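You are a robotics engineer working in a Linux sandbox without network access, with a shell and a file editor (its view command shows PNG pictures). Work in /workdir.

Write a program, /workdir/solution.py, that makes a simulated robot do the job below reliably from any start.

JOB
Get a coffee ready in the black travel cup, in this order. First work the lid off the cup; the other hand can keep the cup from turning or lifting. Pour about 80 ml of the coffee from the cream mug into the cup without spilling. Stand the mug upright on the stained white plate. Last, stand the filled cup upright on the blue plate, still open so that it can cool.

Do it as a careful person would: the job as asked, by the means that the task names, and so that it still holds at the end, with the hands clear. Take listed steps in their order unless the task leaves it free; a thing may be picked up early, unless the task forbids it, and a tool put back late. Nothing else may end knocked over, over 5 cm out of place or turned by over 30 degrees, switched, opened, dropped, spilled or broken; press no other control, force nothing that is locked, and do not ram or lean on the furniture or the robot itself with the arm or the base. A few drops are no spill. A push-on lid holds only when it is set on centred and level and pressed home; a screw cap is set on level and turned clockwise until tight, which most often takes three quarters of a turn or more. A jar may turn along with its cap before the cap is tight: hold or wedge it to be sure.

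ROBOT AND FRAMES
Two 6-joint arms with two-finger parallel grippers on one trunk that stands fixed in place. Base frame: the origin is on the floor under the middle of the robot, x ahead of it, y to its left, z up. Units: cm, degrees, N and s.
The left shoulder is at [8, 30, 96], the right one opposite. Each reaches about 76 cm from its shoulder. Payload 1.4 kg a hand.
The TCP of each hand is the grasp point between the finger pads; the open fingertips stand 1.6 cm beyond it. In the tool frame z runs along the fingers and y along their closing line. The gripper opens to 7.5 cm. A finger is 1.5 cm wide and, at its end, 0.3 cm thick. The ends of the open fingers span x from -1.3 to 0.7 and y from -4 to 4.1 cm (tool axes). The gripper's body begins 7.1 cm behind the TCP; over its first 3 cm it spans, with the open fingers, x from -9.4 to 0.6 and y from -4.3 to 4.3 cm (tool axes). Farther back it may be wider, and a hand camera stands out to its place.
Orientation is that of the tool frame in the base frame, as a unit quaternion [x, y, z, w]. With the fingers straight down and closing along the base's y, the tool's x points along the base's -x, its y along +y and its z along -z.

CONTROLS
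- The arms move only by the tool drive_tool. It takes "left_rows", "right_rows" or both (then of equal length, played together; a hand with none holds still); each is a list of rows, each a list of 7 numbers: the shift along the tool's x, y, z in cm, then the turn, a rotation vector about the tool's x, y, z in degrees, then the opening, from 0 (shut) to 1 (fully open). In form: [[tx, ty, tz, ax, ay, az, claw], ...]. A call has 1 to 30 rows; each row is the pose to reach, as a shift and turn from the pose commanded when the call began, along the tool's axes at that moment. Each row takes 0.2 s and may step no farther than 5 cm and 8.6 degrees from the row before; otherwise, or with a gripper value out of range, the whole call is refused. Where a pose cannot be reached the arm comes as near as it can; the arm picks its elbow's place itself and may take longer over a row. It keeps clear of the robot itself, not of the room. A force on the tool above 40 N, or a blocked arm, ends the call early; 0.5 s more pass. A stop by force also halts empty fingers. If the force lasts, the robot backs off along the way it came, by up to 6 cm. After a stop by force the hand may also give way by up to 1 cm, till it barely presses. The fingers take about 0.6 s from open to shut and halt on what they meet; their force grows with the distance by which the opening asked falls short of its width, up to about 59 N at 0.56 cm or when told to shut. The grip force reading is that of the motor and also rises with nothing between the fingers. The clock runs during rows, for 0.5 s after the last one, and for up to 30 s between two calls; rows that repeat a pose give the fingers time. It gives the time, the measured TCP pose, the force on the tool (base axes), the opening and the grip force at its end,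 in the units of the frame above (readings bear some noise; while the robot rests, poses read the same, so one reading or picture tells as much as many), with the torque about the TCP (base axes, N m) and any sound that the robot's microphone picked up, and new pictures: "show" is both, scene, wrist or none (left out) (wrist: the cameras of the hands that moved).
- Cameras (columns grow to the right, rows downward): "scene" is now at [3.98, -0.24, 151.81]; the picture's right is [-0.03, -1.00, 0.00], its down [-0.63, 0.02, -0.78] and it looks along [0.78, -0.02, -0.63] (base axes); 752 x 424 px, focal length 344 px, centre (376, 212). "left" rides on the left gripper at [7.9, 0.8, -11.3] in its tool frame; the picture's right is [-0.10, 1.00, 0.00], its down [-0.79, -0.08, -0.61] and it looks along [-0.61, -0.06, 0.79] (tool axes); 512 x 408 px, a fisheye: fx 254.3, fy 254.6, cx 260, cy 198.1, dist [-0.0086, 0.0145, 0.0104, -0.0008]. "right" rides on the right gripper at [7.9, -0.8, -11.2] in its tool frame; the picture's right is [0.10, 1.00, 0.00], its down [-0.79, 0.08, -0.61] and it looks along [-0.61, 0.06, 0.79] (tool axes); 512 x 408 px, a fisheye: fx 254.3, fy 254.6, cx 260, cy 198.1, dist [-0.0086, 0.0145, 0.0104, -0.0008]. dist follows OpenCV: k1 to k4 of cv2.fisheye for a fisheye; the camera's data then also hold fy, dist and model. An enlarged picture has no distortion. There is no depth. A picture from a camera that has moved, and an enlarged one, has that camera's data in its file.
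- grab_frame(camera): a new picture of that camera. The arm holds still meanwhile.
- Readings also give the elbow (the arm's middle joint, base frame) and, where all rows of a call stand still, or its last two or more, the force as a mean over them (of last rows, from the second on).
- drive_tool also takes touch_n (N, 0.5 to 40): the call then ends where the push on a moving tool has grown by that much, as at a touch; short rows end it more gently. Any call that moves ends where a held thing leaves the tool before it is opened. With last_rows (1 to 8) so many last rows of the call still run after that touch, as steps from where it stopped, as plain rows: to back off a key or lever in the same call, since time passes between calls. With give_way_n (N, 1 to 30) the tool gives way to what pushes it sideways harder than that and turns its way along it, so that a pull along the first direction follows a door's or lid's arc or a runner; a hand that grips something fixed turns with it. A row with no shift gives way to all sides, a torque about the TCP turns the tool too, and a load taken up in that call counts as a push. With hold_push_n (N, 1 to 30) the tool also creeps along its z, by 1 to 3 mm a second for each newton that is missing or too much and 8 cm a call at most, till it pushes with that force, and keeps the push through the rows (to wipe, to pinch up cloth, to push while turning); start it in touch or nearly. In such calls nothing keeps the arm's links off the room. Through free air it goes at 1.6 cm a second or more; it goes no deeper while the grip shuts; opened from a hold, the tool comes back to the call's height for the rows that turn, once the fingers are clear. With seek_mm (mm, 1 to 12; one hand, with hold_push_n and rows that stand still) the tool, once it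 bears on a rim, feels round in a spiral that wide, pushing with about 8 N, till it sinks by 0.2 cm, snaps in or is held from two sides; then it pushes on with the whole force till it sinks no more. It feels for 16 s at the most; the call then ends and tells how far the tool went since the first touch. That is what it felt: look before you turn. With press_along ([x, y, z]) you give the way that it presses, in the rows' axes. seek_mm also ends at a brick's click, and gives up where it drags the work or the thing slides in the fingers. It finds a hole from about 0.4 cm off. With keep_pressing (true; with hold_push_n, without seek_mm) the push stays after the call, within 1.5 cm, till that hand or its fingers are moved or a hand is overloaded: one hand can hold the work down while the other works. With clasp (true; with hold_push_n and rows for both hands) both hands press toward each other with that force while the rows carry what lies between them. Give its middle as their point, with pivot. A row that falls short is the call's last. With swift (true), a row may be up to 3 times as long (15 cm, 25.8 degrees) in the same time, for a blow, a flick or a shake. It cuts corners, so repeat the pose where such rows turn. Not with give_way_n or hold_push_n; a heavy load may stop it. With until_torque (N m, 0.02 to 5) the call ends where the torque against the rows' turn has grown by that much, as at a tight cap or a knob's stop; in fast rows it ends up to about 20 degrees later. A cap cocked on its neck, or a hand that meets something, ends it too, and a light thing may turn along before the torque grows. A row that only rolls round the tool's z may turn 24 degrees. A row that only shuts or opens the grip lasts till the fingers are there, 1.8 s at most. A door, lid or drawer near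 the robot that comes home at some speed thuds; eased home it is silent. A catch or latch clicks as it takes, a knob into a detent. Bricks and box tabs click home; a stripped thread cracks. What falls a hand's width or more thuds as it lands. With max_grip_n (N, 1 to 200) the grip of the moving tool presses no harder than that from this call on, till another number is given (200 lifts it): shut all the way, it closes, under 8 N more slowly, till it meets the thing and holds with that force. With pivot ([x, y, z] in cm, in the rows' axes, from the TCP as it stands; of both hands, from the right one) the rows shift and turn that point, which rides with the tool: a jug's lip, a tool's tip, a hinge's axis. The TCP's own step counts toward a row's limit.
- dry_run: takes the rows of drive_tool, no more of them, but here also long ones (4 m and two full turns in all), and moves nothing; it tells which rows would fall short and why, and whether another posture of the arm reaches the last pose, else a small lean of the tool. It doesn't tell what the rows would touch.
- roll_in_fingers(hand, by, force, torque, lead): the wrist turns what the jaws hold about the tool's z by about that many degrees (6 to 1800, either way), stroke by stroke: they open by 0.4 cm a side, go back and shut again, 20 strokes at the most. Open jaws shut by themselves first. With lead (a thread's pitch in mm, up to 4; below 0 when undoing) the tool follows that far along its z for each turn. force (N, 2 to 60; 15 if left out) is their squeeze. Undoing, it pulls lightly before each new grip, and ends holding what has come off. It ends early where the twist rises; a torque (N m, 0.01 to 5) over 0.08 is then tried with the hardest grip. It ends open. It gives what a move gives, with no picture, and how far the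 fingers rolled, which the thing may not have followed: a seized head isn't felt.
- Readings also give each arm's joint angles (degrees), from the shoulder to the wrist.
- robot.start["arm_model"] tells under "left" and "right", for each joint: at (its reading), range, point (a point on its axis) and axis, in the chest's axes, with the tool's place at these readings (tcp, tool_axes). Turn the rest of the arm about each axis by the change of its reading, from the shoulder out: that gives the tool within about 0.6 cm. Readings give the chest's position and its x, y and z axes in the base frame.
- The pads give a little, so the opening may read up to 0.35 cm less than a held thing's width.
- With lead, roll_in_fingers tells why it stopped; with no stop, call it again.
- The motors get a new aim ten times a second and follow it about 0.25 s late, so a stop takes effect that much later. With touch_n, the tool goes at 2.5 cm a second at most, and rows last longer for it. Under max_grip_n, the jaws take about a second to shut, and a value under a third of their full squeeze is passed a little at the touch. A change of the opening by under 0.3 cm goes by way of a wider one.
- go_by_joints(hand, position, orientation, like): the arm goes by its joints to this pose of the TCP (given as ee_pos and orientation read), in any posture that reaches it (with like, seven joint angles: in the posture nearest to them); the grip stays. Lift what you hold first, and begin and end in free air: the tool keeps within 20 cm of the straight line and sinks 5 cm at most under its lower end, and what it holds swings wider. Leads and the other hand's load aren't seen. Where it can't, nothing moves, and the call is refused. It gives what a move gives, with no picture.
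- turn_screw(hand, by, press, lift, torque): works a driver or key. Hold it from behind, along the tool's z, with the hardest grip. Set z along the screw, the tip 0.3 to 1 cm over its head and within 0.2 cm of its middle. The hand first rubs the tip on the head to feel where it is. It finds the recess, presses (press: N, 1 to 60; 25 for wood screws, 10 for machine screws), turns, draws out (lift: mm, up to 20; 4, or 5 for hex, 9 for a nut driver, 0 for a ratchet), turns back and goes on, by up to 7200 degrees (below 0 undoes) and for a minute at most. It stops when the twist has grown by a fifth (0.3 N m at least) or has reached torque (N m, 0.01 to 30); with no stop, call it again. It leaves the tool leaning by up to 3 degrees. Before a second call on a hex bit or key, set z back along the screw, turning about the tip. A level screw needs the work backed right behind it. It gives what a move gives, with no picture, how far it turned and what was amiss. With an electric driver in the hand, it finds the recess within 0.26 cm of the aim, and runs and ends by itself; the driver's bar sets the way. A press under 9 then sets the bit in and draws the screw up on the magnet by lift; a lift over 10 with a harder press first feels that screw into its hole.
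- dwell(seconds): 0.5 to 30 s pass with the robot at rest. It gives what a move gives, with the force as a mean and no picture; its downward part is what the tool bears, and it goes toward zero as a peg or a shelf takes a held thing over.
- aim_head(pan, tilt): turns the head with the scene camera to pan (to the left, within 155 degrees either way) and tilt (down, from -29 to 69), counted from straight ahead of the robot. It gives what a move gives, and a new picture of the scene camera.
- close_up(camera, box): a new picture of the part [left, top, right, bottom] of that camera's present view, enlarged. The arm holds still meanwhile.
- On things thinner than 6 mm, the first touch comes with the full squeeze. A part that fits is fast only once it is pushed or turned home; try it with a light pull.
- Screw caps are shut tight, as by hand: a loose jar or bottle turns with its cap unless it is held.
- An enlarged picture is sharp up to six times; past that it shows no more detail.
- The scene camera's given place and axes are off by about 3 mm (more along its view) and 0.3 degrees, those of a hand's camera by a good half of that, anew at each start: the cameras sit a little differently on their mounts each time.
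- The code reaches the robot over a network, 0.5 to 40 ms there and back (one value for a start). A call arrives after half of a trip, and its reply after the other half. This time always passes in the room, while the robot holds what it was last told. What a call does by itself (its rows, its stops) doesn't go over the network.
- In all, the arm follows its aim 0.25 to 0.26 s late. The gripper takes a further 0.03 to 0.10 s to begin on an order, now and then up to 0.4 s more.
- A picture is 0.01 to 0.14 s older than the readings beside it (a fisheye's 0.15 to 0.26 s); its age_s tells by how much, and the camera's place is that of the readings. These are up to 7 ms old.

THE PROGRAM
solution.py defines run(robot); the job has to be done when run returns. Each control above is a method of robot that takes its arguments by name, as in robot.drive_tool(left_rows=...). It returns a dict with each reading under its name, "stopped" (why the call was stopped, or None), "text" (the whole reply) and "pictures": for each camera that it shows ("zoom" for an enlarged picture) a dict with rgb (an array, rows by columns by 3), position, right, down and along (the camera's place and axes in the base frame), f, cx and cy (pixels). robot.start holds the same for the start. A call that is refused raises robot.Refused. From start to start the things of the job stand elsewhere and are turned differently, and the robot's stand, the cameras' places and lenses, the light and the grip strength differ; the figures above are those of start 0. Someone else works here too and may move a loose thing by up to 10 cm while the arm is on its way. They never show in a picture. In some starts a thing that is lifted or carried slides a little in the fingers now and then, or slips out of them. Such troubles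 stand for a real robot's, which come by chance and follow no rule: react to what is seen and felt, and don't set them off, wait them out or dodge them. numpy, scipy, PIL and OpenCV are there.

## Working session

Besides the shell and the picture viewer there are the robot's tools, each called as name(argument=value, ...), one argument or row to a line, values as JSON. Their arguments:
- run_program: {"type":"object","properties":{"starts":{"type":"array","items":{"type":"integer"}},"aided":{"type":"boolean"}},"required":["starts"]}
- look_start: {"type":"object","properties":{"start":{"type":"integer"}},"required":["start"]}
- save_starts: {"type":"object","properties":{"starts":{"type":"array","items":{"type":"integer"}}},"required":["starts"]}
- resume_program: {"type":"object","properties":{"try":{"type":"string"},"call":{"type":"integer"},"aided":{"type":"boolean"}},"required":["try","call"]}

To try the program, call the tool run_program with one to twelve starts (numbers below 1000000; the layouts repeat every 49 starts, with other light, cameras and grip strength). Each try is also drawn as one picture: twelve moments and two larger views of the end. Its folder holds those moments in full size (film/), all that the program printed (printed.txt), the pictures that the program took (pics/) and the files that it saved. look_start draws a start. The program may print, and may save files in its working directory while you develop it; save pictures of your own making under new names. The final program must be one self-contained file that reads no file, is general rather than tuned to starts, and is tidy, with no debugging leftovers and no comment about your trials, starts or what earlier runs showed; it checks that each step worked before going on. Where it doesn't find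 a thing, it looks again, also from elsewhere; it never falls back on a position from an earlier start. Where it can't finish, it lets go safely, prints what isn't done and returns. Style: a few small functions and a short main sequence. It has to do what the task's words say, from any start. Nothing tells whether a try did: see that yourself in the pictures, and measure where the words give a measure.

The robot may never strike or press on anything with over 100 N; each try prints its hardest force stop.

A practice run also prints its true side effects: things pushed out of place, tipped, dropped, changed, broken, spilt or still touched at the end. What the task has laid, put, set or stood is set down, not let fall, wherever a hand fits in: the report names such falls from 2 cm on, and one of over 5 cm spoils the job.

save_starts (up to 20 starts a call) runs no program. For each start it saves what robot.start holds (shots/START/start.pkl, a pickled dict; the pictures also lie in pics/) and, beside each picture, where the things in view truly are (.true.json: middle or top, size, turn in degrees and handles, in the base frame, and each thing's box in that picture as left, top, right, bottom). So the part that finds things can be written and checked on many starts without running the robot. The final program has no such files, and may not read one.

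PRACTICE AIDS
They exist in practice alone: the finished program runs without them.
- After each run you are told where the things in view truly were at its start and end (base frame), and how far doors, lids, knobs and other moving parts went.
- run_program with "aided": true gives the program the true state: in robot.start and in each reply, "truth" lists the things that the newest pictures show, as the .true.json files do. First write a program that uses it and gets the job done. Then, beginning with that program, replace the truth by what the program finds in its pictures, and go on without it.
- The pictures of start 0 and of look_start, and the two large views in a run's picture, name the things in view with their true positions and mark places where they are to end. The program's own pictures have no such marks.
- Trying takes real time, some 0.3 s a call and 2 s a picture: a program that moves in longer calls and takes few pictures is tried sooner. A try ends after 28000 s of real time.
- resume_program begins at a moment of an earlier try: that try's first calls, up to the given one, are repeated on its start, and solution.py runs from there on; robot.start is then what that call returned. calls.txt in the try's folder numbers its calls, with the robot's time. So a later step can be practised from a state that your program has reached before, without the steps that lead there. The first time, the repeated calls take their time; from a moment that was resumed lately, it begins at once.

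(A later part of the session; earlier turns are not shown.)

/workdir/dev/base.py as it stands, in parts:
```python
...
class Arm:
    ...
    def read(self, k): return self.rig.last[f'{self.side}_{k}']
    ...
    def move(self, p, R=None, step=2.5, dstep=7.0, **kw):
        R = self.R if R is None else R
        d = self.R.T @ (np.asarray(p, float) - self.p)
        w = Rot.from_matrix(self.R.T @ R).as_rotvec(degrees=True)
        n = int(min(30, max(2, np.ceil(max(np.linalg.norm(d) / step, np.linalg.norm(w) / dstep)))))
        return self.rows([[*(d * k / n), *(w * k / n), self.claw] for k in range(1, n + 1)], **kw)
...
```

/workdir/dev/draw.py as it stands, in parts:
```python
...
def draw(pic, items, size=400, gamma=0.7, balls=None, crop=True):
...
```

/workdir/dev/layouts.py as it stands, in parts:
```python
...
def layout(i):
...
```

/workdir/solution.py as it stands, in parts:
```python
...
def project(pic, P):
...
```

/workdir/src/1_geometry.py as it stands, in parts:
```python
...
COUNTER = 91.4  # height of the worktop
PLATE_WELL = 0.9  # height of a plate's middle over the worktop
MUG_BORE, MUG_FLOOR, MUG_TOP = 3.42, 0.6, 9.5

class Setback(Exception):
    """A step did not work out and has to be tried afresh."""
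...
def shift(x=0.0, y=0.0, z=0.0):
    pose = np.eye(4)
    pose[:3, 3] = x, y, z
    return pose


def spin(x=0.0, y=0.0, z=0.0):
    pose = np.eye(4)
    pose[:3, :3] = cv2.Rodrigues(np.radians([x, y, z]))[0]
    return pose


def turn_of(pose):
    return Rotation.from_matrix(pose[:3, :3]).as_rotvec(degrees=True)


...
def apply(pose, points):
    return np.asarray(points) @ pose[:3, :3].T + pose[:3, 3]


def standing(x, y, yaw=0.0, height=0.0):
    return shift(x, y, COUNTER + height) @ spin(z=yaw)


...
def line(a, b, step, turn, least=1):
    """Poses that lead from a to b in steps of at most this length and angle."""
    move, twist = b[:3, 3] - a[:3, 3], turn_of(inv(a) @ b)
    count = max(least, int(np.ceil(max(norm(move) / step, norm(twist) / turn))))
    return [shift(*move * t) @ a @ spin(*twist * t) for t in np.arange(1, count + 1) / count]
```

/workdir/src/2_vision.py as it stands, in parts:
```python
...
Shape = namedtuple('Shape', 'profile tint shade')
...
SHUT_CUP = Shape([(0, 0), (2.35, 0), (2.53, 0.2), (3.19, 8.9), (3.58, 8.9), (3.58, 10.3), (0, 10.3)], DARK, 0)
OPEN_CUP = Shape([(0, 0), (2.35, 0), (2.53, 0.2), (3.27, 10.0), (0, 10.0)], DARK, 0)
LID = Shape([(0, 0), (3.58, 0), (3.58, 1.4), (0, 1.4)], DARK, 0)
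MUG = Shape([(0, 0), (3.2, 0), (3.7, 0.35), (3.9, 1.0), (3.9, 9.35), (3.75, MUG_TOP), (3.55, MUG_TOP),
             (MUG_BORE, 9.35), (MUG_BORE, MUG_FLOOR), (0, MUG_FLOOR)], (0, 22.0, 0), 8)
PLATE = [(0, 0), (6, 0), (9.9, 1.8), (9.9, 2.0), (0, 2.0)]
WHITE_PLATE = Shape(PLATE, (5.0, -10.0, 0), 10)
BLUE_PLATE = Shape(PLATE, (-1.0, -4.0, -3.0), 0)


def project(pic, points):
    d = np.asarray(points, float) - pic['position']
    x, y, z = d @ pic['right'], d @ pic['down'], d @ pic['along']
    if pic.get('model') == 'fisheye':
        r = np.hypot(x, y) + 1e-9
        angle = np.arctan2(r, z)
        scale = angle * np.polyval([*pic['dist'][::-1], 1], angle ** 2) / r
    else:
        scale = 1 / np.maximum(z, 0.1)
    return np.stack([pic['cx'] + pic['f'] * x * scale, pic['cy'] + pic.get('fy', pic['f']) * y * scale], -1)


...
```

View /workdir/pics/m.png

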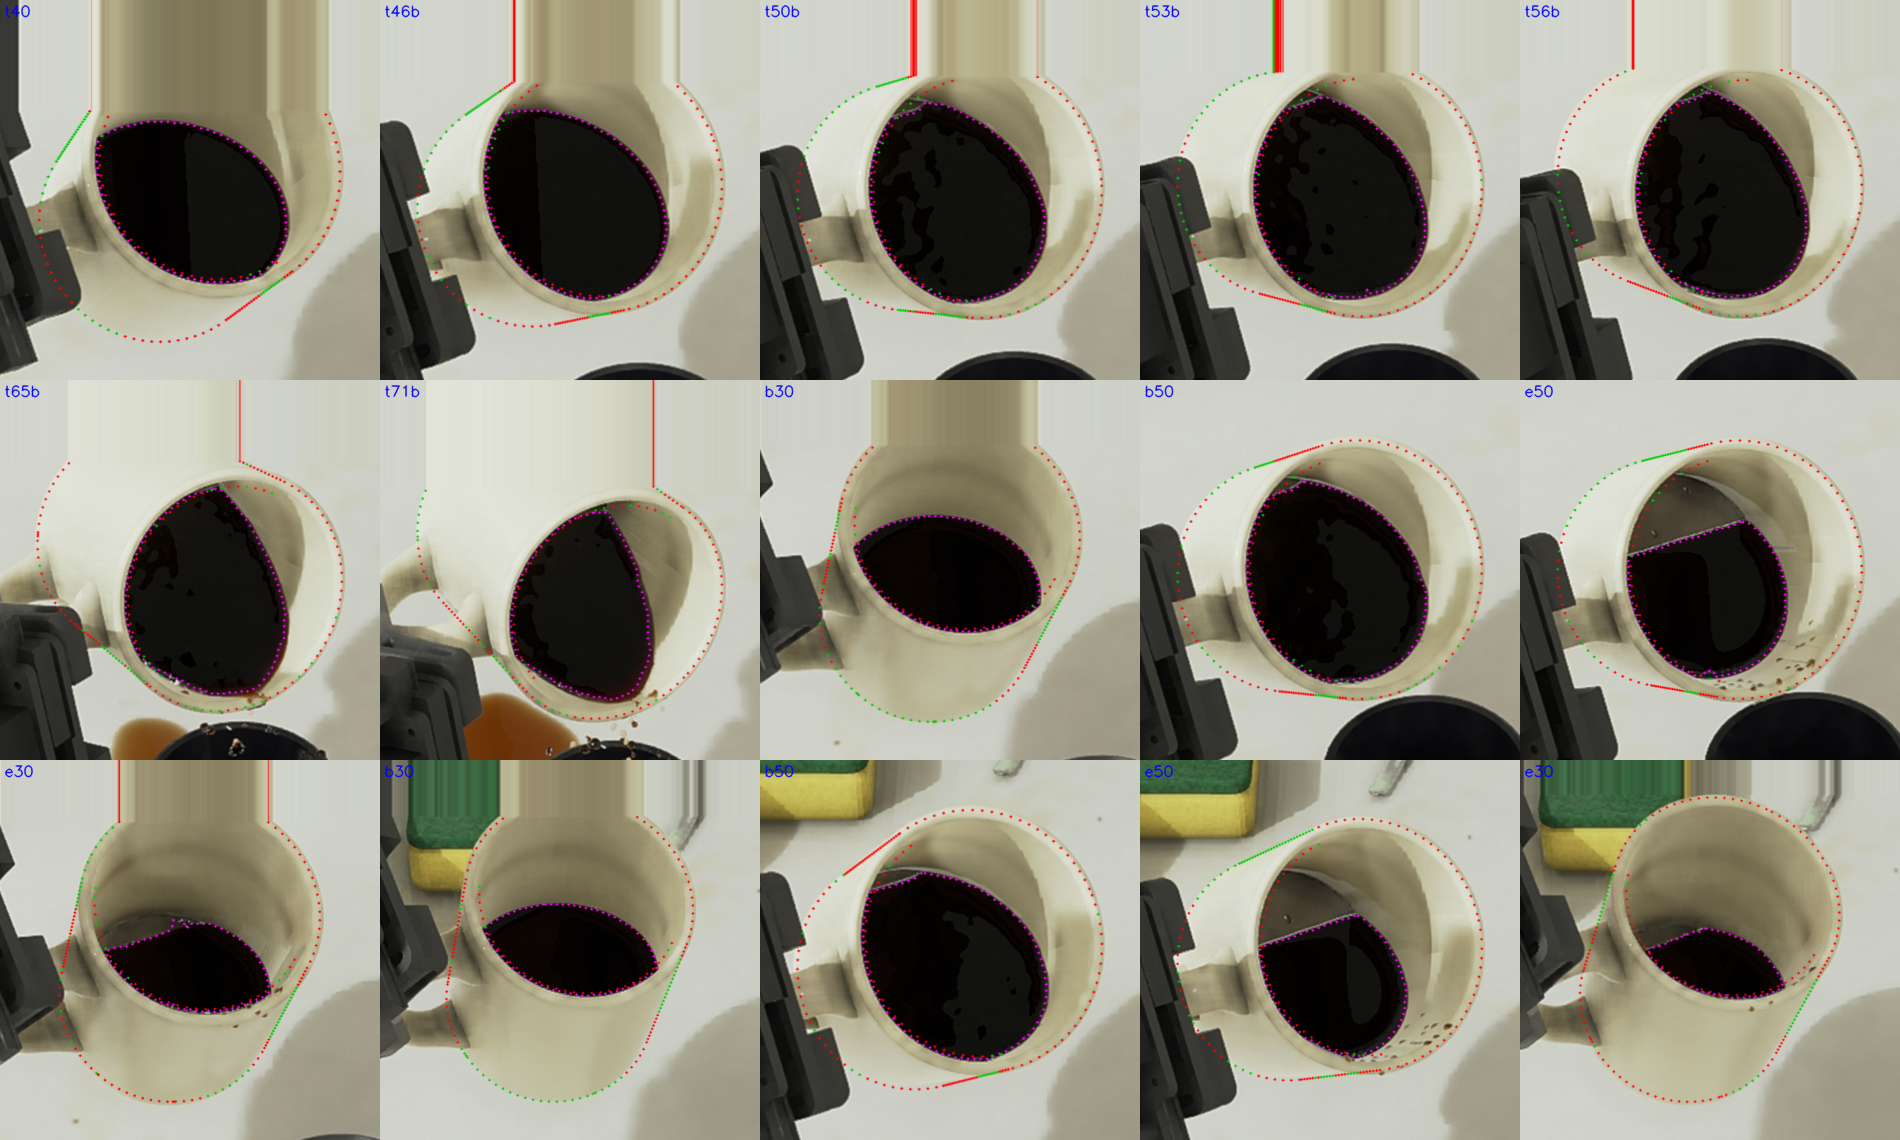

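```bash
cd /workdir
cat > src/3_arms.py <<'E'
# ---------------------------------------------------------------- arms

AXES = np.eye(3)[[2, 1, 1, 1, 2, 0]]
LINKS = [shift(2), shift(z=26.4) @ spin(y=-103.76), shift(25.22) @ spin(y=13.76), shift(7.4), shift(),
         spin(y=90) @ shift(4.44, 0, 16.6)]
LOWEST, HIGHEST = np.array([(-120, 120), (-70, 110), (26, 172), (-87.5, 87.5), (-86, 86), (-117.5, 117.5)]).T
STIFFNESS = np.radians([8000, 8000, 8000, 1000, 1000, 1000])  # N cm a degree
HAND = np.array([(x, sign * y, z, r) for sign in (-1, 1) for x, y, z, r in [
    (-1.5, 4.2, -1.8, 1.4), (-1.4, 5.6, -5.8, 2), (-5.5, 5.6, -5.8, 2), (-2, 2.3, -8.6, 2.8), (-7, 2.3, -8.6, 2.8)]]
    + [(-4.4, 0, -13, 3.8), (-4.4, 0, -18, 4.5), (2.5, 0, -10, 1.6), (5.5, 0, -11, 1.6), (8.7, 0, -12.3, 2.1)])


def chain(side, q):
    """The frames of the six joints, and last that of the tool."""
    frames = [shift(6, 30 * side, 96)]
    for axis, angle, link in zip(AXES, q, LINKS):
        frames.append(frames[-1] @ spin(*axis * angle) @ link)
    return np.array(frames)


def joints(side, poses):
    """The joint angles for one tool pose or an array of them."""
    x, y, z, _ = np.moveaxis(poses @ inv(LINKS[-1])[:, 3] - [6, 30 * side, 96, 0], -1, 0)
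    pan, rows = np.arctan2(y, x), np.moveaxis(poses, (-2, -1), (0, 1))
    ahead, across = rows[0] * np.cos(pan) + rows[1] * np.sin(pan), rows[1] * np.cos(pan) - rows[0] * np.sin(pan)
    pitch = np.arctan2(-rows[2, 2], ahead[2])
    out, up = np.hypot(x, y) - 2 - 7.4 * np.cos(pitch), z + 7.4 * np.sin(pitch)
    bend = np.arccos(np.clip((out ** 2 + up ** 2 - 26.4 ** 2 - 25.22 ** 2) / (2 * 26.4 * 25.22), -1, 1))
    lean = np.arctan2(out, up) - np.arctan2(25.22 * np.sin(bend), 26.4 + 25.22 * np.cos(bend))
    q = pan, lean, bend, pitch - lean - bend, np.arcsin(np.clip(across[2], -1, 1)), np.arctan2(*across[:2])
    return np.degrees(np.stack(q, -1)) + [0, 0, 13.76, 76.24, 0, 0]


def balls_at(pose, balls):
    return np.c_[apply(pose, balls[:, :3]), balls[:, 3]]


def raised(side, q):
    """The posture with the shoulder lifted until the hand passes over all that stands on the worktop."""
    q = np.array(q, float)
    while (balls_at(chain(side, q)[-1], HAND) @ [0, 0, 1, -1]).min() < COUNTER + 16:
        q[1] -= 0.5
    return q


class Arm:
    """goal: where the tool is meant to be. aim: what the soft joints are told in order to get it there."""

    def __init__(self, rig, name, side):
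        self.rig, self.name, self.side = rig, name, side
        self.goal = self.aim = self.pose
        self.claw, self.trim = 1.0, np.zeros(6)
        self.weight, self.weight_at = 0.0, np.zeros(3)
        self.held = self.grasp = None
        self.camera_shifts = []

    @property
    def pose(self):
        turn = Rotation.from_quat(self.rig.now[self.name + '_orientation']).as_rotvec(degrees=True)
        return shift(*self.rig.now[self.name + '_ee_pos']) @ spin(*turn)

    @property
    def width(self):
        return self.rig.now[self.name + '_gripper_width']

    def aim_for(self, goal, weight):
        q = joints(self.side, goal)
        frames = chain(self.side, q)[:6]
        axes = np.einsum('kij,kj->ki', frames[:, :3, :3], AXES)
        sag = weight * np.cross(axes, apply(goal, self.weight_at) - frames[:, :3, 3])[:, 2] / STIFFNESS
        return chain(self.side, np.clip(q + sag + self.trim, LOWEST, HIGHEST))[-1]

    def rows(self, aims):
        moves, self.aim = inv(self.aim) @ np.array(aims), aims[-1]
        return {self.name + '_rows': [np.r_[move[:3, 3], turn_of(move), self.claw].tolist() for move in moves]}

    def follow(self, goals, weight=None):
        """Pass through the goals, one a row, while the weight that the arm allows for changes to the given one."""
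        weights = np.linspace(self.weight, self.weight if weight is None else weight, len(goals) + 1)
        aims = [self.aim]
        for self.goal, self.weight in zip(goals, weights[1:]):
            aims += line(aims[-1], self.aim_for(self.goal, self.weight), 4.8, 8.4)
        for k in range(1, len(aims), 24):
            self.rig.drive(**self.rows(aims[k:k + 24]))

    def glide(self, goal, step=1.2, weight=None):
        self.follow(line(self.goal, goal, step, 4 * step, 1 if weight is None else 5), weight)

    def settle(self, tolerance=0.12):
        """Work against the joints' friction until the tool reads its goal."""
        for _ in range(4):
            if np.abs((inv(self.goal) @ self.pose)[:3, 3] / [2, 1, 2]).max() < tolerance:
                return
            self.trim += np.clip(joints(self.side, self.goal) - joints(self.side, self.pose), -1.5, 1.5)
            self.follow([self.goal])

    def relax(self):
        """Stop pushing: take the place where the tool is as its goal."""
        self.trim = np.zeros(6)
        self.glide(self.pose)

    def swing(self, *postures):
        self.trim, path = np.zeros(6), [joints(self.side, self.goal)]
        for q in postures:
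            count = 2 + int(np.abs(q - path[-1]) @ [1.3, 1.3, 1, 0.8, 0.8, 0.8] / 5.5)
            path += list(np.linspace(path[-1], q, count)[1:])
        self.follow([chain(self.side, q)[-1] for q in path[1:]])

    def fly(self, q):
        """Take the empty hand up and across until it hovers over this posture."""
        self.swing(*[raised(self.side, p) for p in np.linspace(joints(self.side, self.goal), q, 7)])

    def park(self):
        q = np.array([45 * self.side, -12, 92, 75, 0, 0])
        if np.abs(joints(self.side, self.goal) - q).max() > 5:
            self.fly(q)

    def grip(self, claw, force=200):
        self.claw = claw
        self.rig.drive(**self.rows([self.aim] * 3), max_grip_n=force)


E
cat > src/4_plans.py <<'E'
# ---------------------------------------------------------------- plans

LEFT, RIGHT = 1, -1
AROUND = range(-180, 180, 10)


def approaches(place, start, headings, dips, pad=shift()):
    """Ways to a grasp in the thing's frame, each as three tool poses: standing off, half way in, gripping.

    place: where the pads grip, and start: where they come from, both as (ahead, left, up) of the heading.
    """
    return np.array([[spin(z=heading) @ shift(*place + np.multiply(start, t)) @ spin(y=90 + dip) @ pad
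                      for t in (1, 0.5, 0)] for dip in dips for heading in headings])


BY_WAIST = approaches((-0.2, 0, 5.2), (-7, 0, 1.5), range(70, 125, 5), (42, 38, 46), spin(z=180))
BY_LID = approaches((-0.4, 0, 9.8), (-6.5, 0, 0), range(-110, -25, 5), (25, 30, 20, 35, 15))
BY_TOP = approaches((0, 0, 9.8), (-6.5, 0, 1), AROUND, (40, 35, 45, 30, 25, 20), shift(1.8, 0, 0.8))
BY_HANDLE = np.vstack([approaches((-6.8, 0, z), (-6, 0, 1.5), [180], dips)
                       for z, dips in ((5.3, (35, 40, 45, 31)), (6.2, (27,)), (6.8, (23,)))])
BY_RIM = np.vstack([approaches((0.3, y, 9.4 - 0.02 * dip), (-2, 0, 6), AROUND, [dip])
                    for dip in (50, 45, 55, 40, 35, 30, 25) for y in (-3.55, 3.55)])
POUR_YAWS = (115, 120, 110, 125, 105, 130, 135, 100, 140)


def tipped(cup, yaw, tilt):
    """The mug's pose on its way from upright beside the cup to pouring over its middle."""
    tilts = (0, 35, 45, 55, 68, 80, 95)
    short = np.interp(tilt, tilts, (8.5, 6, 1.9, 1.1, 1.1, 1.1, 0.9))
    above = np.interp(tilt, tilts, (3.5, 3.8, 3.6, 3.0, 2.4, 1.9, 1.7))
    lip = shift(*cup[:3, 3]) @ spin(z=yaw) @ shift(0, -short, 10 + above)
    return lip @ spin(x=-tilt) @ shift(0, -3.7, -MUG_TOP)


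def ranked(scores):
    """The indices of the scores that are workable, best first; of equal ones the earlier."""
    order = np.argsort(-scores, axis=None, kind='stable')[:np.count_nonzero(scores > 0)]
    return list(zip(*np.unravel_index(order[:40], scores.shape)))


def less(scores, cost):
    return scores / (1 + cost)


class Room:
    """The worktop's front edge and the poses of the things on it."""

    def __init__(self, edge, poses):
        self.edge, self.poses = edge, poses

    def without(self, *names):
        return Room(self.edge, {name: pose for name, pose in self.poses.items() if name not in names})

    def gap(self, poses, balls, worktop=True):
        """How far the balls stay from everything, for each of the poses that they ride on."""
        x, y, z = np.moveaxis(np.float32(poses[..., :3, :3] @ balls[:, :3].T + poses[..., :3, 3:]), -2, 0)
        gap = np.hypot(np.maximum(self.edge + FREE_DEPTH + 6 - x, 0), np.maximum(z - COUNTER - 8, 0))
        if worktop:
            gap = np.minimum(gap, 0.4 + np.hypot(np.maximum(self.edge - 1 - x, 0), np.maximum(z - COUNTER, 0)))
        for name, pose in self.poses.items():
            for out, radius, height in THINGS[name].posts:
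                px, py, top = apply(pose, [out, 0, height])
                beside = np.hypot(x - px, y - py) - radius
                gap = np.minimum(gap, np.hypot(np.maximum(beside, 0), np.maximum(z - top, 0)))
        return (gap - balls[:, 3]).min(-1)

    def ease(self, side, ways):
        """1 for a way of tool poses with plenty of reach and room, falling to 0 and below for one without."""
        q = joints(side, ways)
        slack = np.minimum(q - LOWEST - [0, 0, 6, 0, 0, 0], HIGHEST - q).min(-1)
        return np.minimum(np.minimum((slack - 2) / 12, (self.gap(ways, HAND) - 1.2) / 1.8), 1).min(-1)

    def spots(self, name, ys, yaws=(0,)):
        """Free places for a thing on the front part of the worktop."""
        xs = self.edge + np.arange(THINGS[name].posts[0][1] + 1.7, FREE_DEPTH - 5, 2)
        spots = np.array([standing(x, y) for x in xs for y in ys])[:, None] @ [spin(z=yaw) for yaw in yaws]
        return spots[self.without(name).gap(spots, THINGS[name].balls, False) > 2]

    def route(self, side, name, grasp, start, end):
        """Poses of a held thing from start to end: straight, else round what is in the way, else over it."""
        room, middle = self.without(name), line(start, end, np.inf, np.inf, 2)[0]
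        detours = sorted(product(range(-18, 19, 6), range(-18, 19, 6), (0, 5, 10)), key=lambda d: norm(d) + 4 * d[2])
        for x, y, z in detours:
            path = [start]
            for corner in (shift(z=z) @ start, shift(x, y, z) @ middle, shift(z=z) @ end, end):
                path += line(path[-1], corner, 2, 5, 0)
            path = np.array(path)
            gaps = room.gap(path, THINGS[name].balls, False)
            limit = min(0, room.ease(side, path[[0, -1]] @ grasp) - 0.1)
            if room.ease(side, path @ grasp) > limit and gaps.min() > min(1.5, gaps[0] - 0.2, gaps[-1] - 0.2):
                return path
        return None

    def transfer(self, side, name, ways, ends, worth=1.0):
        """The best way to grasp a thing and the end pose to which it can then be carried, or None."""
        start, room = self.poses[name], self.without(name)
        taking = room.ease(side, start @ ways)
        ways, taking = ways[taking > 0], taking[taking > 0]
        turn = np.degrees(np.arccos(np.clip(ends[:, :3, 0] @ start[:3, 0], -1, 1)))
        scores = np.array([np.minimum(room.ease(side, ends[:, None] @ [way[0], HOVER @ way[2], way[2]]), ease)
                           * less(worth, turn / 1000) for way, ease in zip(ways, taking)])
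        for k, n in ranked(scores):
            if self.route(side, name, ways[k, 2], HOVER @ start, HOVER @ ends[n]) is not None:
                return ways[k], ends[n]
        return None


def opening_ease(room, cups):
    """For each place of the cup, the ease of each pair of a hold on its waist and a grasp of its lid."""
    room = room.without('cup')
    hold, pull = room.ease(RIGHT, cups[:, None, None] @ BY_WAIST), room.ease(LEFT, cups[:, None, None] @ BY_LID)
    between = np.degrees(np.arccos(np.clip(BY_WAIST[:, 0, :3, 1] @ BY_LID[:, 0, :3, 1].T, -1, 1)))
    return np.minimum(np.minimum(hold[:, :, None], pull[:, None]), (between - 141) / 16)


def pouring_ease(room, cups, grasp=BY_HANDLE[0, 2]):
    """For each place of the cup, the ease of pouring into it from each side."""
    ways = np.array([[tipped(shift(), yaw, tilt) @ grasp for tilt in (0, 35, 55, 75, 92)] for yaw in POUR_YAWS])
    return room.without('mug', 'cup').ease(LEFT, cups[:, None, None] @ ways)


def handle_ease(room, mugs):
    return room.without('mug').ease(LEFT, mugs[:, None, None] @ BY_HANDLE)


E
python - <<'E'
import re
s=open('/workdir/src/1_geometry.py').read()
s=s.replace("MUG_BORE, MUG_FLOOR, MUG_TOP = 3.42, 0.6, 9.5","FREE_DEPTH = 28  # behind this much of the worktop the kitchen's other things begin\nMUG_BORE, MUG_MOUTH, MUG_FLOOR, MUG_TOP = 3.41, 3.52, 0.68, 9.5")
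s=s.replace("    count = max(least, int(np.ceil(max(norm(move) / step, norm(twist) / turn))))","    count = max(least, int(np.ceil(max(norm(move) / step, norm(twist) / turn) - 1e-6)))")
s+="HOVER = shift(z=4)\n\n\n"
open('/workdir/src/1_geometry.py','w').write(s)
s=open('/workdir/src/2_vision.py').read()
s=s.replace("""MUG = Shape([(0, 0), (3.2, 0), (3.7, 0.35), (3.9, 1.0), (3.9, 9.35), (3.75, MUG_TOP), (3.55, MUG_TOP),
             (MUG_BORE, 9.35), (MUG_BORE, MUG_FLOOR), (0, MUG_FLOOR)], (0, 22.0, 0), 8)""","""MUG = Shape([(0, 0), (3.25, 0), (3.75, 0.35), (3.95, 1.0), (4.0, 9.3), (3.87, MUG_TOP), (0, MUG_TOP)], (0, 22.0, 0), 8)""")
s=s.replace("""BLUE_PLATE = Shape(PLATE, (-1.0, -4.0, -3.0), 0)
""","""BLUE_PLATE = Shape(PLATE, (-1.0, -4.0, -3.0), 0)

# posts: (x, radius, height) of the cylinders that a standing thing fills. balls: (x, y, z, radius) of
# those that a carried thing fills. weight: in N.
Thing = namedtuple('Thing', 'shapes posts balls weight')
THINGS = {
    'blue plate': Thing([BLUE_PLATE], [(0, 10, 2)], np.zeros((0, 4)), 0),
    'white plate': Thing([WHITE_PLATE], [(0, 10, 2)], np.zeros((0, 4)), 0),
    'cup': Thing([SHUT_CUP, OPEN_CUP], [(0, 3.6, 10.3)], np.array([(0, 0, 2.7, 2.9), (0, 0, 7.5, 3.7)]), 1.2),
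    'mug': Thing([MUG], [(0, 4, MUG_TOP), (6.2, 1.6, 8.5)],
                 np.array([(0, 0, 4, 4.3), (0, 0, 7, 4.3), (5.8, 0, 5.5, 2)]), 4.5),
    'lid': Thing([LID], [(0, 3.6, 1.4)], np.array([(0, 0, 3, 3.8)]), 0.2),
}
""")
open('/workdir/src/2_vision.py','w').write(s)
E
cat > dev/p1.py <<'E'
import glob,sys,time
for f in sorted(glob.glob('/workdir/src/[1-4]*.py'))+['/workdir/dev/draw.py']: exec(open(f).read())
sys.path.insert(0,'/workdir/dev'); from layouts import layout
def room_of(i):
    l=layout(i)
    return Room(l['edge'],{'cup':standing(*l['cup']),'mug':standing(*l['mug']),'white plate':standing(*l['white']),'blue plate':standing(*l['blue'])})
if __name__=='__main__':
  s=pickle.load(open('/workdir/shots/2/start.pkl','rb'))
  for n,sd in (('left',1),('right',-1)):
    P=shift(*s[n+'_ee_pos'])@spin(*Rotation.from_quat(s[n+'_orientation']).as_rotvec(degrees=True))
    print(joints(sd,P),s[n+'_joint angles'],np.abs(chain(sd,joints(sd,P))[-1]-P).max())
  print(chain(1,[45,-12,92,75,0,0])[:,:3,3],raised(1,[45,-12,92,75,0,0]))
  R=Room(31.8,{}); FREE_DEPTH=60
  for f in (lambda c:opening_ease(R,c).max((1,2)),lambda c:pouring_ease(R,c).max(1),lambda c:pouring_ease(R,c)[:,0]):
    print('   ',' '.join(f'{y:3d}' for y in range(18,-31,-3)))
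    for x in range(68,35,-3): print(x,' ',' '.join(f'{int(max(0,v*10+0.9)):3d}' for v in f(np.array([standing(x,y) for y in range(18,-31,-3)]))))
  FREE_DEPTH=28
  for i in range(20):
    R=room_of(i); c=R.poses['cup'][None]; m=R.poses['mug']
    sk=np.array([m@shift(7)@spin(z=a)@shift(-7) for a in (0,-12,12,-24,24)])
    print(i,'open',opening_ease(R,c).max().round(2),'nomug',opening_ease(R.without('mug'),c).max().round(2),'pour',pouring_ease(R,c).max().round(2),'handle',handle_ease(R,sk).max(1),'rim',(R.without('mug').ease(1,m@BY_RIM)>0).sum(),'top',R.without('cup').ease(-1,c@BY_TOP).max().round(2))
E
python dev/p1.py
```

```text
[-0.11  4.77 87.44 87.44  0.34  0.23] [0.1, 4.8, 0.0, 87.4, 87.6, 90.3, -0.2] 1.4210854715202004e-14
[-36.16   1.38  90.85  87.57   0.29 -35.81] [-36.2, 1.3, 0.0, 90.8, 87.7, 89.7, -35.9] 2.842170943040401e-14
[[  6.    30.    96.  ]
 [  7.41  31.41  96.  ]
 [  3.53  27.53 121.82]
 [ 19.85  43.85 131.98]
 [ 22.07  46.07 125.28]
 [ 22.07  46.07 125.28]
 [ 24.18  48.18 108.36]] [ 45. -12.  92.  75.   0.   0.]
     18  15  12   9   6   3   0  -3  -6  -9 -12 -15 -18 -21 -24 -27 -30
68     0   0   0   0   0   0   0   0   0   0   0   0   0   0   0   0   0
65     0   0   0   0   0   0   0   0   0   0   0   0   0   0   0   0   0
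62     0   0   0   0   0   0   0   0   0   0   0   0   0   0   0   0   0
59     0   0   0   0   0   0   0   0   0   0   0   0   0   0   0   0   0
56     0   0   0   0   0   0   0   0   0   0   0   0   0   0   0   0   0
53     0   0   0   0   0   0   0   0   0   0   0   0   0   0   0   0   0
50     0   0   0   0   0   0   0   0   0   0   0   0   0   0   0   0   0
47     0   0   0   0   0   0   0   0   0   0   0   0   0   0   0   0   0
44     0   0   0   0   0   0   0   0   0   0   0   0   0   0   0   0   0
41     0   0   0   0   0   0   0   0   0   0   0   0   0   0   0   0   0
38     0   0   0   0   0   0   0   0   0   0   0   0   0   0   0   0   0
     18  15  12   9   6   3   0  -3  -6  -9 -12 -15 -18 -21 -24 -27 -30
68     0   0   0   0   0   0   0   0   0   0   0   0   0   0   0   0   0
65     0   0   0   0   0   0   0   0   0   0   0   0   0   0   0   0   0
62     9  10  10  10  10  10  10  10   9   3   0   0   0   0   0   0   0
59    10  10  10  10  10  10  10  10  10  10  10   6   0   0   0   0   0
56    10  10  10  10  10  10  10  10  10  10  10  10  10   3   0   0   0
53    10  10  10  10  10  10  10  10  10  10  10  10  10  10   4   0   0
50    10  10  10  10  10  10  10  10  10  10  10  10  10  10  10   1   0
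47    10  10  10  10  10  10  10  10  10  10  10  10  10  10  10  10   0
44    10  10  10  10  10  10  10  10  10  10  10  10  10  10  10  10   9
41    10  10  10  10  10  10  10  10  10  10  10  10  10  10  10  10  10
38     8   8  10  10  10  10  10  10  10  10  10  10  10  10  10  10  10
     18  15  12   9   6   3   0  -3  -6  -9 -12 -15 -18 -21 -24 -27 -30
68     0   0   0   0   0   0   0   0   0   0   0   0   0   0   0   0   0
65     0   0   0   0   0   0   0   0   0   0   0   0   0   0   0   0   0
62     0   0   0   0   0   0   0   0   0   0   0   0   0   0   0   0   0
59     0   0   0   0   0   0   0   0   0   0   0   0   0   0   0   0   0
56     0   0   0   0   0   0   0   0   0   0   0   0   0   0   0   0   0
53     0   0   0   0   3   4   4   2   0   0   0   0   0   0   0   0   0
50     3  10  10  10  10  10  10  10  10  10   8   0   0   0   0   0   0
47    10  10  10  10  10  10  10  10  10  10  10  10  10   0   0   0   0
44    10  10  10  10  10  10  10  10  10  10  10  10  10  10   5   0   0
41     8   9   9  10  10  10  10  10  10  10  10  10  10  10  10   9   0
38     5   5   6   7   9  10  10  10  10  10  10  10  10  10  10  10   9
0 open -3.81 nomug -3.81 pour 0.21 handle [-2.72 -3.25 -2.03 -3.66 -1.69] rim 86 top 1.0
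1 open -3.81 nomug -3.81 pour -1.69 handle [-1.98 -2.68 -0.03 -3.25  1.  ] rim 137 top 1.0
2 open -3.81 nomug -3.81 pour 0.58 handle [-4.56 -4.7  -4.38 -4.82 -4.12] rim 187 top 1.0
3 open -3.81 nomug -3.81 pour -1.69 handle [-2.45 -0.54 -3.07  1.   -3.55] rim 160 top 1.0
4 open -3.81 nomug -3.81 pour 1.0 handle [-4.49 -5.06 -4.23 -5.13 -4.05] rim 163 top 1.0
5 open -3.81 nomug -3.81 pour 1.0 handle [-0.89 -1.2  -1.56 -1.14 -2.04] rim 108 top 1.0
6 open -3.81 nomug -3.81 pour 1.0 handle [-0.01  1.   -1.61  1.   -3.47] rim 180 top 1.0
7 open -3.81 nomug -3.81 pour 1.0 handle [-0.74  0.45 -1.69  0.63 -1.69] rim 0 top 1.0
8 open -3.81 nomug -3.81 pour 1.0 handle [1. 1. 1. 1. 1.] rim 178 top 1.0
9 open -3.81 nomug -3.81 pour 1.0 handle [-1.38 -3.58  0.05 -3.96  1.  ] rim 184 top 1.0
10 open -3.81 nomug -3.81 pour 1.0 handle [-3.39 -2.92 -3.75 -2.29 -3.99] rim 74 top 1.0
11 open -3.81 nomug -3.81 pour 1.0 handle [-4.39 -4.21 -4.52 -3.95 -4.79] rim 186 top 1.0
12 open -3.81 nomug -3.81 pour 1.0 handle [-2.78 -3.28 -2.13 -3.65 -1.69] rim 29 top 1.0
13 open -3.81 nomug -3.81 pour 1.0 handle [-1.41 -0.93 -1.55 -0.13 -3.1 ] rim 159 top 1.0
14 open -3.81 nomug -3.81 pour 1.0 handle [ 0.71  0.71  0.71 -0.38  0.71] rim 0 top 1.0
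15 open -3.81 nomug -3.81 pour 0.76 handle [-5.33 -4.78 -4.87 -4.42 -4.44] rim 182 top 1.0
16 open -3.81 nomug -3.81 pour 1.0 handle [1. 1. 1. 1. 1.] rim 152 top 1.0
17 open -3.81 nomug -3.81 pour 1.0 handle [-3.49 -3.89 -1.33 -4.18  0.15] rim 184 top 1.0
18 open -3.81 nomug -3.81 pour 1.0 handle [-4.1  -4.25 -3.88 -4.77 -3.56] rim 119 top 1.0
19 open -3.81 nomug -3.81 pour 1.0 handle [-3.41 -2.9  -3.79 -2.25 -4.06] rim 155 top 1.0
```

```bash
cd /workdir; sed -i 's/np.clip(BY_WAIST\[:, 0, :3, 1\] @/np.clip(-BY_WAIST[:, 0, :3, 1] @/' src/4_plans.py; python dev/p1.py | sed -n '10,21p;46,70p' | cut -c1-80; cat > /tmp/t.py <<'E'
exec(open('/workdir/dev/p1.py').read().split("if __name")[0])
for xy in [(45,-1),(57,-9),(60,-9),(52,3),(52,-16)]:
    print(xy)
    for h in (75,85,95,105,115):
        print('  ',h,[joints(-1,standing(*xy)@approaches((-0.2,0,5.2),(-7,0,1.5),[h],[d],spin(z=180)))[0,k].round().astype(int).tolist() for d in (35,42) for k in (0,2)])
    for h in (-55,-65,-75,-85):
        print('  L',h,[joints(1,standing(*xy)@approaches((-0.4,0,9.8),(-7,0,1.5),[h],[d]))[0,2].round().astype(int).tolist() for d in (15,25,35)])
E
python /tmp/t.py
```

```text
     18  15  12   9   6   3   0  -3  -6  -9 -12 -15 -18 -21 -24 -27 -30
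68     0   0   0   0   0   0   0   0   0   0   0   0   0   0   0   0   0
65     0   0   0   0   0   0   0   0   0   0   0   0   0   0   0   0   0
62     0   0   0   0   0   0   0   0   0   0   0   0   0   0   0   0   0
59     0   0   0   0   0   0   0   0   2   2   6   4   0   0   0   0   0
56     0   0   0   0   0   0   2   5   4   8   6   9   6   0   0   0   0
53     0   0   0   0   0   4   7   5   9   7  10  10  10   6   0   0   0
50     0   0   0   1   5   8   6  10   8  10  10  10  10  10   6   0   0
47     0   0   2   6   8   7  10   9  10  10  10  10  10  10  10   6   0
44     0   0   6   7   8  10   9  10  10  10  10  10  10  10  10   9   3
41     0   2   5   8  10  10  10  10  10  10  10  10  10  10  10  10   7
38     2   5   8  10   9  10  10  10  10  10  10  10  10  10  10  10   7
0 open -0.69 nomug -0.07 pour 0.21 handle [-2.72 -3.25 -2.03 -3.66 -1.69] rim 86
1 open -1.0 nomug -0.69 pour -1.69 handle [-1.98 -2.68 -0.03 -3.25  1.  ] rim 13
2 open -1.08 nomug -1.08 pour 0.58 handle [-4.56 -4.7  -4.38 -4.82 -4.12] rim 18
3 open -1.0 nomug -0.86 pour -1.69 handle [-2.45 -0.54 -3.07  1.   -3.55] rim 16
4 open -0.38 nomug 0.57 pour 1.0 handle [-4.49 -5.06 -4.23 -5.13 -4.05] rim 163 
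5 open 1.0 nomug 1.0 pour 1.0 handle [-0.89 -1.2  -1.56 -1.14 -2.04] rim 108 top
6 open -1.69 nomug -1.69 pour 1.0 handle [-0.01  1.   -1.61  1.   -3.47] rim 180
7 open 1.0 nomug 1.0 pour 1.0 handle [-0.74  0.45 -1.69  0.63 -1.69] rim 0 top 1
8 open -1.3 nomug -1.3 pour 1.0 handle [1. 1. 1. 1. 1.] rim 178 top 1.0
9 open -0.53 nomug -0.53 pour 1.0 handle [-1.38 -3.58  0.05 -3.96  1.  ] rim 184
10 open 0.98 nomug 0.98 pour 1.0 handle [-3.39 -2.92 -3.75 -2.29 -3.99] rim 74 t
11 open -1.69 nomug -1.69 pour 1.0 handle [-4.39 -4.21 -4.52 -3.95 -4.79] rim 18
12 open 0.37 nomug 0.37 pour 1.0 handle [-2.78 -3.28 -2.13 -3.65 -1.69] rim 29 t
13 open 0.26 nomug 0.26 pour 1.0 handle [-1.41 -0.93 -1.55 -0.13 -3.1 ] rim 159 
14 open 0.15 nomug 0.15 pour 1.0 handle [ 0.71  0.71  0.71 -0.38  0.71] rim 0 to
15 open -0.82 nomug -0.82 pour 0.76 handle [-5.33 -4.78 -4.87 -4.42 -4.44] rim 1
16 open -0.38 nomug 0.21 pour 1.0 handle [1. 1. 1. 1. 1.] rim 152 top 1.0
17 open -0.32 nomug -0.32 pour 1.0 handle [-3.49 -3.89 -1.33 -4.18  0.15] rim 18
18 open 0.09 nomug 0.43 pour 1.0 handle [-4.1  -4.25 -3.88 -4.77 -3.56] rim 119 
19 open -0.13 nomug -0.13 pour 1.0 handle [-3.41 -2.9  -3.79 -2.25 -4.06] rim 15
(45, -1)
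   75 [[11, 12, 120, 17, 47, 130], [21, 19, 115, 6, 42, 142], [12, 11, 114, 27, 41, 128], [22, 19, 109, 18, 36, 138]]
   85 [[9, 22, 105, 35, 53, 113], [19, 25, 104, 21, 49, 127], [10, 21, 100, 43, 46, 112], [20, 25, 99, 31, 42, 125]]
   95 [[8, 33, 86, 57, 55, 95], [17, 33, 90, 39, 53, 111], [9, 32, 83, 60, 48, 96], [19, 33, 86, 47, 46, 110]]
   105 [[8, 48, 61, 81, 54, 78], [17, 44, 72, 61, 55, 93], [9, 46, 60, 80, 48, 81], [18, 43, 70, 65, 48, 95]]
   115 [[9, 73, 14, 114, 52, 64], [17, 57, 47, 86, 54, 77], [10, 71, 14, 111, 46, 68], [18, 55, 47, 85, 48, 80]]
  L -55 [[-31, 7, 121, -22, -23, 6], [-32, 9, 110, -2, -20, 10], [-34, 13, 97, 17, -17, 13]]
  L -65 [[-28, 10, 117, -18, -36, 11], [-29, 11, 106, 2, -32, 17], [-31, 16, 93, 21, -27, 21]]
  L -75 [[-25, 14, 111, -12, -48, 17], [-27, 15, 100, 10, -43, 25], [-29, 19, 87, 29, -36, 31]]
  L -85 [[-23, 18, 103, -1, -59, 26], [-25, 21, 91, 22, -52, 36], [-27, 25, 78, 40, -44, 42]]
(57, -9)
   75 [[-2, 38, 79, 45, 53, 112], [6, 41, 78, 33, 50, 124], [-1, 38, 74, 53, 46, 111], [7, 42, 72, 43, 43, 122]]
   85 [[-3, 54, 50, 73, 55, 94], [5, 52, 57, 56, 54, 108], [-2, 54, 45, 77, 48, 95], [6, 53, 51, 64, 47, 107]]
   95 [[-2, 74, 14, 103, 54, 77], [5, 75, 14, 91, 55, 90], [-2, 72, 14, 102, 48, 80], [6, 73, 14, 92, 48, 92]]
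   105 [[-2, 76, 14, 113, 52, 63], [5, 76, 14, 104, 54, 74], [-1, 73, 14, 110, 46, 67], [6, 74, 14, 102, 47, 77]]
   115 [[0, 77, 14, 120, 48, 51], [6, 77, 14, 114, 51, 59], [1, 75, 14, 116, 43, 56], [7, 75, 14, 110, 45, 64]]
  L -55 [[-32, 37, 78, -9, -22, 6], [-33, 42, 62, 13, -20, 10], [-34, 54, 33, 40, -17, 13]]
  L -65 [[-29, 41, 72, -4, -34, 10], [-31, 46, 55, 19, -31, 16], [-32, 64, 14, 53, -27, 21]]
  L -75 [[-27, 46, 62, 4, -46, 16], [-29, 53, 40, 31, -41, 24], [-30, 64, 14, 57, -35, 30]]
  L -85 [[-26, 54, 46, 18, -56, 24], [-27, 66, 14, 51, -50, 34], [-29, 64, 14, 63, -43, 40]]
(60, -9)
   75 [[-2, 45, 67, 50, 53, 112], [6, 49, 65, 39, 50, 124], [-1, 46, 60, 58, 46, 111], [7, 50, 57, 50, 44, 121]]
   85 [[-2, 73, 14, 90, 55, 94], [5, 65, 34, 68, 54, 107], [-2, 71, 14, 92, 48, 95], [6, 72, 14, 82, 47, 106]]
   95 [[-2, 75, 14, 102, 54, 77], [5, 75, 14, 91, 55, 90], [-1, 73, 14, 101, 48, 80], [6, 74, 14, 92, 48, 91]]
   105 [[-1, 76, 14, 112, 52, 63], [5, 77, 14, 103, 54, 73], [-1, 74, 14, 109, 46, 67], [6, 75, 14, 101, 47, 77]]
   115 [[0, 78, 14, 120, 48, 51], [6, 78, 14, 113, 51, 59], [1, 76, 14, 115, 43, 56], [7, 76, 14, 110, 45, 63]]
  L -55 [[-30, 44, 67, -5, -24, 7], [-31, 50, 47, 20, -22, 11], [-32, 65, 14, 49, -19, 14]]
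  L -65 [[-28, 48, 59, 1, -36, 11], [-29, 57, 34, 29, -32, 17], [-30, 65, 14, 52, -28, 22]]
  L -75 [[-26, 55, 46, 12, -47, 17], [-27, 67, 14, 44, -42, 25], [-29, 65, 14, 56, -36, 31]]
  L -85 [[-24, 71, 14, 34, -57, 25], [-26, 67, 14, 51, -51, 35], [-28, 66, 14, 63, -44, 42]]
(52, 3)
   75 [[15, 26, 100, 19, 45, 135], [22, 35, 92, 13, 41, 143], [16, 27, 94, 30, 40, 132], [23, 35, 85, 26, 36, 140]]
   85 [[12, 37, 82, 38, 51, 119], [21, 41, 78, 29, 48, 130], [14, 37, 76, 47, 45, 117], [21, 43, 71, 40, 42, 127]]
   95 [[11, 51, 55, 64, 54, 101], [19, 52, 58, 50, 52, 114], [12, 52, 49, 70, 47, 101], [20, 53, 51, 59, 46, 112]]
   105 [[11, 73, 14, 98, 55, 84], [19, 75, 14, 86, 55, 97], [12, 71, 14, 98, 48, 86], [20, 73, 14, 88, 48, 97]]
   115 [[12, 75, 14, 109, 53, 68], [19, 76, 14, 99, 55, 80], [13, 73, 14, 106, 47, 72], [20, 74, 14, 98, 48, 82]]
  L -55 [[-21, 16, 109, -17, -32, 10], [-23, 18, 98, 3, -29, 15], [-24, 23, 84, 23, -25, 19]]
  L -65 [[-18, 20, 103, -12, -45, 15], [-20, 22, 92, 10, -40, 23], [-22, 27, 77, 30, -34, 28]]
  L -75 [[-16, 24, 95, -2, -56, 23], [-18, 27, 82, 21, -49, 33], [-20, 32, 68, 41, -42, 39]]
  L -85 [[-15, 31, 83, 15, -65, 36], [-17, 35, 69, 38, -57, 47], [-19, 40, 53, 57, -48, 52]]
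(52, -16)
   75 [[-12, 32, 88, 56, 55, 95], [-2, 32, 92, 38, 53, 111], [-11, 31, 85, 60, 48, 96], [-1, 32, 88, 46, 46, 110]]
   85 [[-12, 46, 64, 79, 54, 78], [-3, 42, 75, 60, 55, 94], [-11, 44, 63, 79, 48, 81], [-2, 41, 72, 63, 48, 95]]
   95 [[-11, 73, 14, 114, 52, 64], [-3, 55, 51, 84, 54, 77], [-10, 71, 14, 111, 46, 68], [-2, 53, 51, 83, 48, 80]]
   105 [[-9, 75, 14, 121, 48, 52], [-2, 75, 14, 114, 52, 62], [-8, 73, 14, 117, 43, 57], [-1, 73, 14, 111, 46, 67]]
   115 [[-7, 77, 14, 127, 44, 42], [-1, 77, 14, 121, 47, 50], [-7, 74, 14, 122, 39, 47], [0, 74, 14, 117, 42, 55]]
  L -55 [[-42, 38, 77, -10, -13, 3], [-42, 43, 61, 12, -11, 5], [-43, 56, 30, 40, -10, 7]]
  L -65 [[-39, 40, 73, -7, -25, 7], [-40, 45, 56, 16, -23, 11], [-41, 64, 14, 50, -20, 14]]
  L -75 [[-37, 44, 66, -1, -37, 12], [-38, 50, 46, 24, -33, 18], [-39, 64, 14, 53, -29, 23]]
  L -85 [[-35, 50, 55, 8, -48, 17], [-36, 64, 18, 43, -43, 26], [-38, 64, 14, 58, -37, 32]]
```

```bash
cd /workdir; ls src; sed -i 's/range(70, 125, 5), (42, 38, 46)/range(68, 118, 2), (42, 38, 46)/' src/4_plans.py
cat > src/6_rig.py <<'E'
# ---------------------------------------------------------------- the robot

class Rig:
    """The robot with its latest readings and what it knows of the room."""

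    def __init__(self, robot):
        self.robot, self.now = robot, dict(robot.start)
        self.left, self.right = self.arms = Arm(self, 'left', LEFT), Arm(self, 'right', RIGHT)
        self.room = self.wide = None

    def call(self, control, **arguments):
        reply = getattr(self.robot, control)(**arguments)
        self.now.update(reply)
        return reply

    def drive(self, **arguments):
        reply = self.call('drive_tool', **arguments)
        if reply['stopped']:
            for arm in self.arms:
                if arm.name + '_rows' in arguments:
                    arm.goal, arm.trim = arm.pose, np.zeros(6)
                    arm.aim = arm.aim_for(arm.goal, arm.weight)
            raise Setback(reply['stopped'])
        return reply

    def look(self, camera):
        return self.call('grab_frame', camera=camera)['pictures'][camera]

    def zoom(self, point, half):
        """An enlarged picture of the scene that reaches this far above and below the point."""
        size = np.array(self.wide['rgb'].shape[1::-1])
        reach = size / size[1] * half * self.wide['f'] / ((point - self.wide['position']) @ self.wide['along'])
        middle = np.clip(project(self.wide, point), reach, size - reach)
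        box = np.r_[middle - reach, middle + reach].round().astype(int).tolist()
        return self.call('close_up', camera='scene', box=box)['pictures']['zoom']


E
cat > dev/c1.py <<'E'
import pickle
def run(robot):
    g = Rig(robot)
    for a in g.arms:
        a.glide(shift(z=max(0, 101 - a.goal[2, 3])) @ a.goal, 2.5)
        a.park()
        print(a.name, a.goal[:3, 3], a.pose[:3, 3], turn_of(inv(a.goal) @ a.pose), g.now['t'])
    g.wide = g.call('aim_head', pan=0, tilt=46)['pictures']['scene']
    T = g.now['truth']; out = dict(wide=g.wide, truth=T)
    for t in T:
        if t['name'] in ('mug', 'travel cup'):
            out[t['name']] = g.zoom(np.array(t['centre']), 9)
    out['left'] = g.look('left')
    pickle.dump(out, open('survey.pkl', 'wb'))
E
cat src/[1-6]*.py dev/c1.py > solution.py; python -c "import solution"
```

```text
1_geometry.py
2_vision.py
3_arms.py
4_plans.py
```

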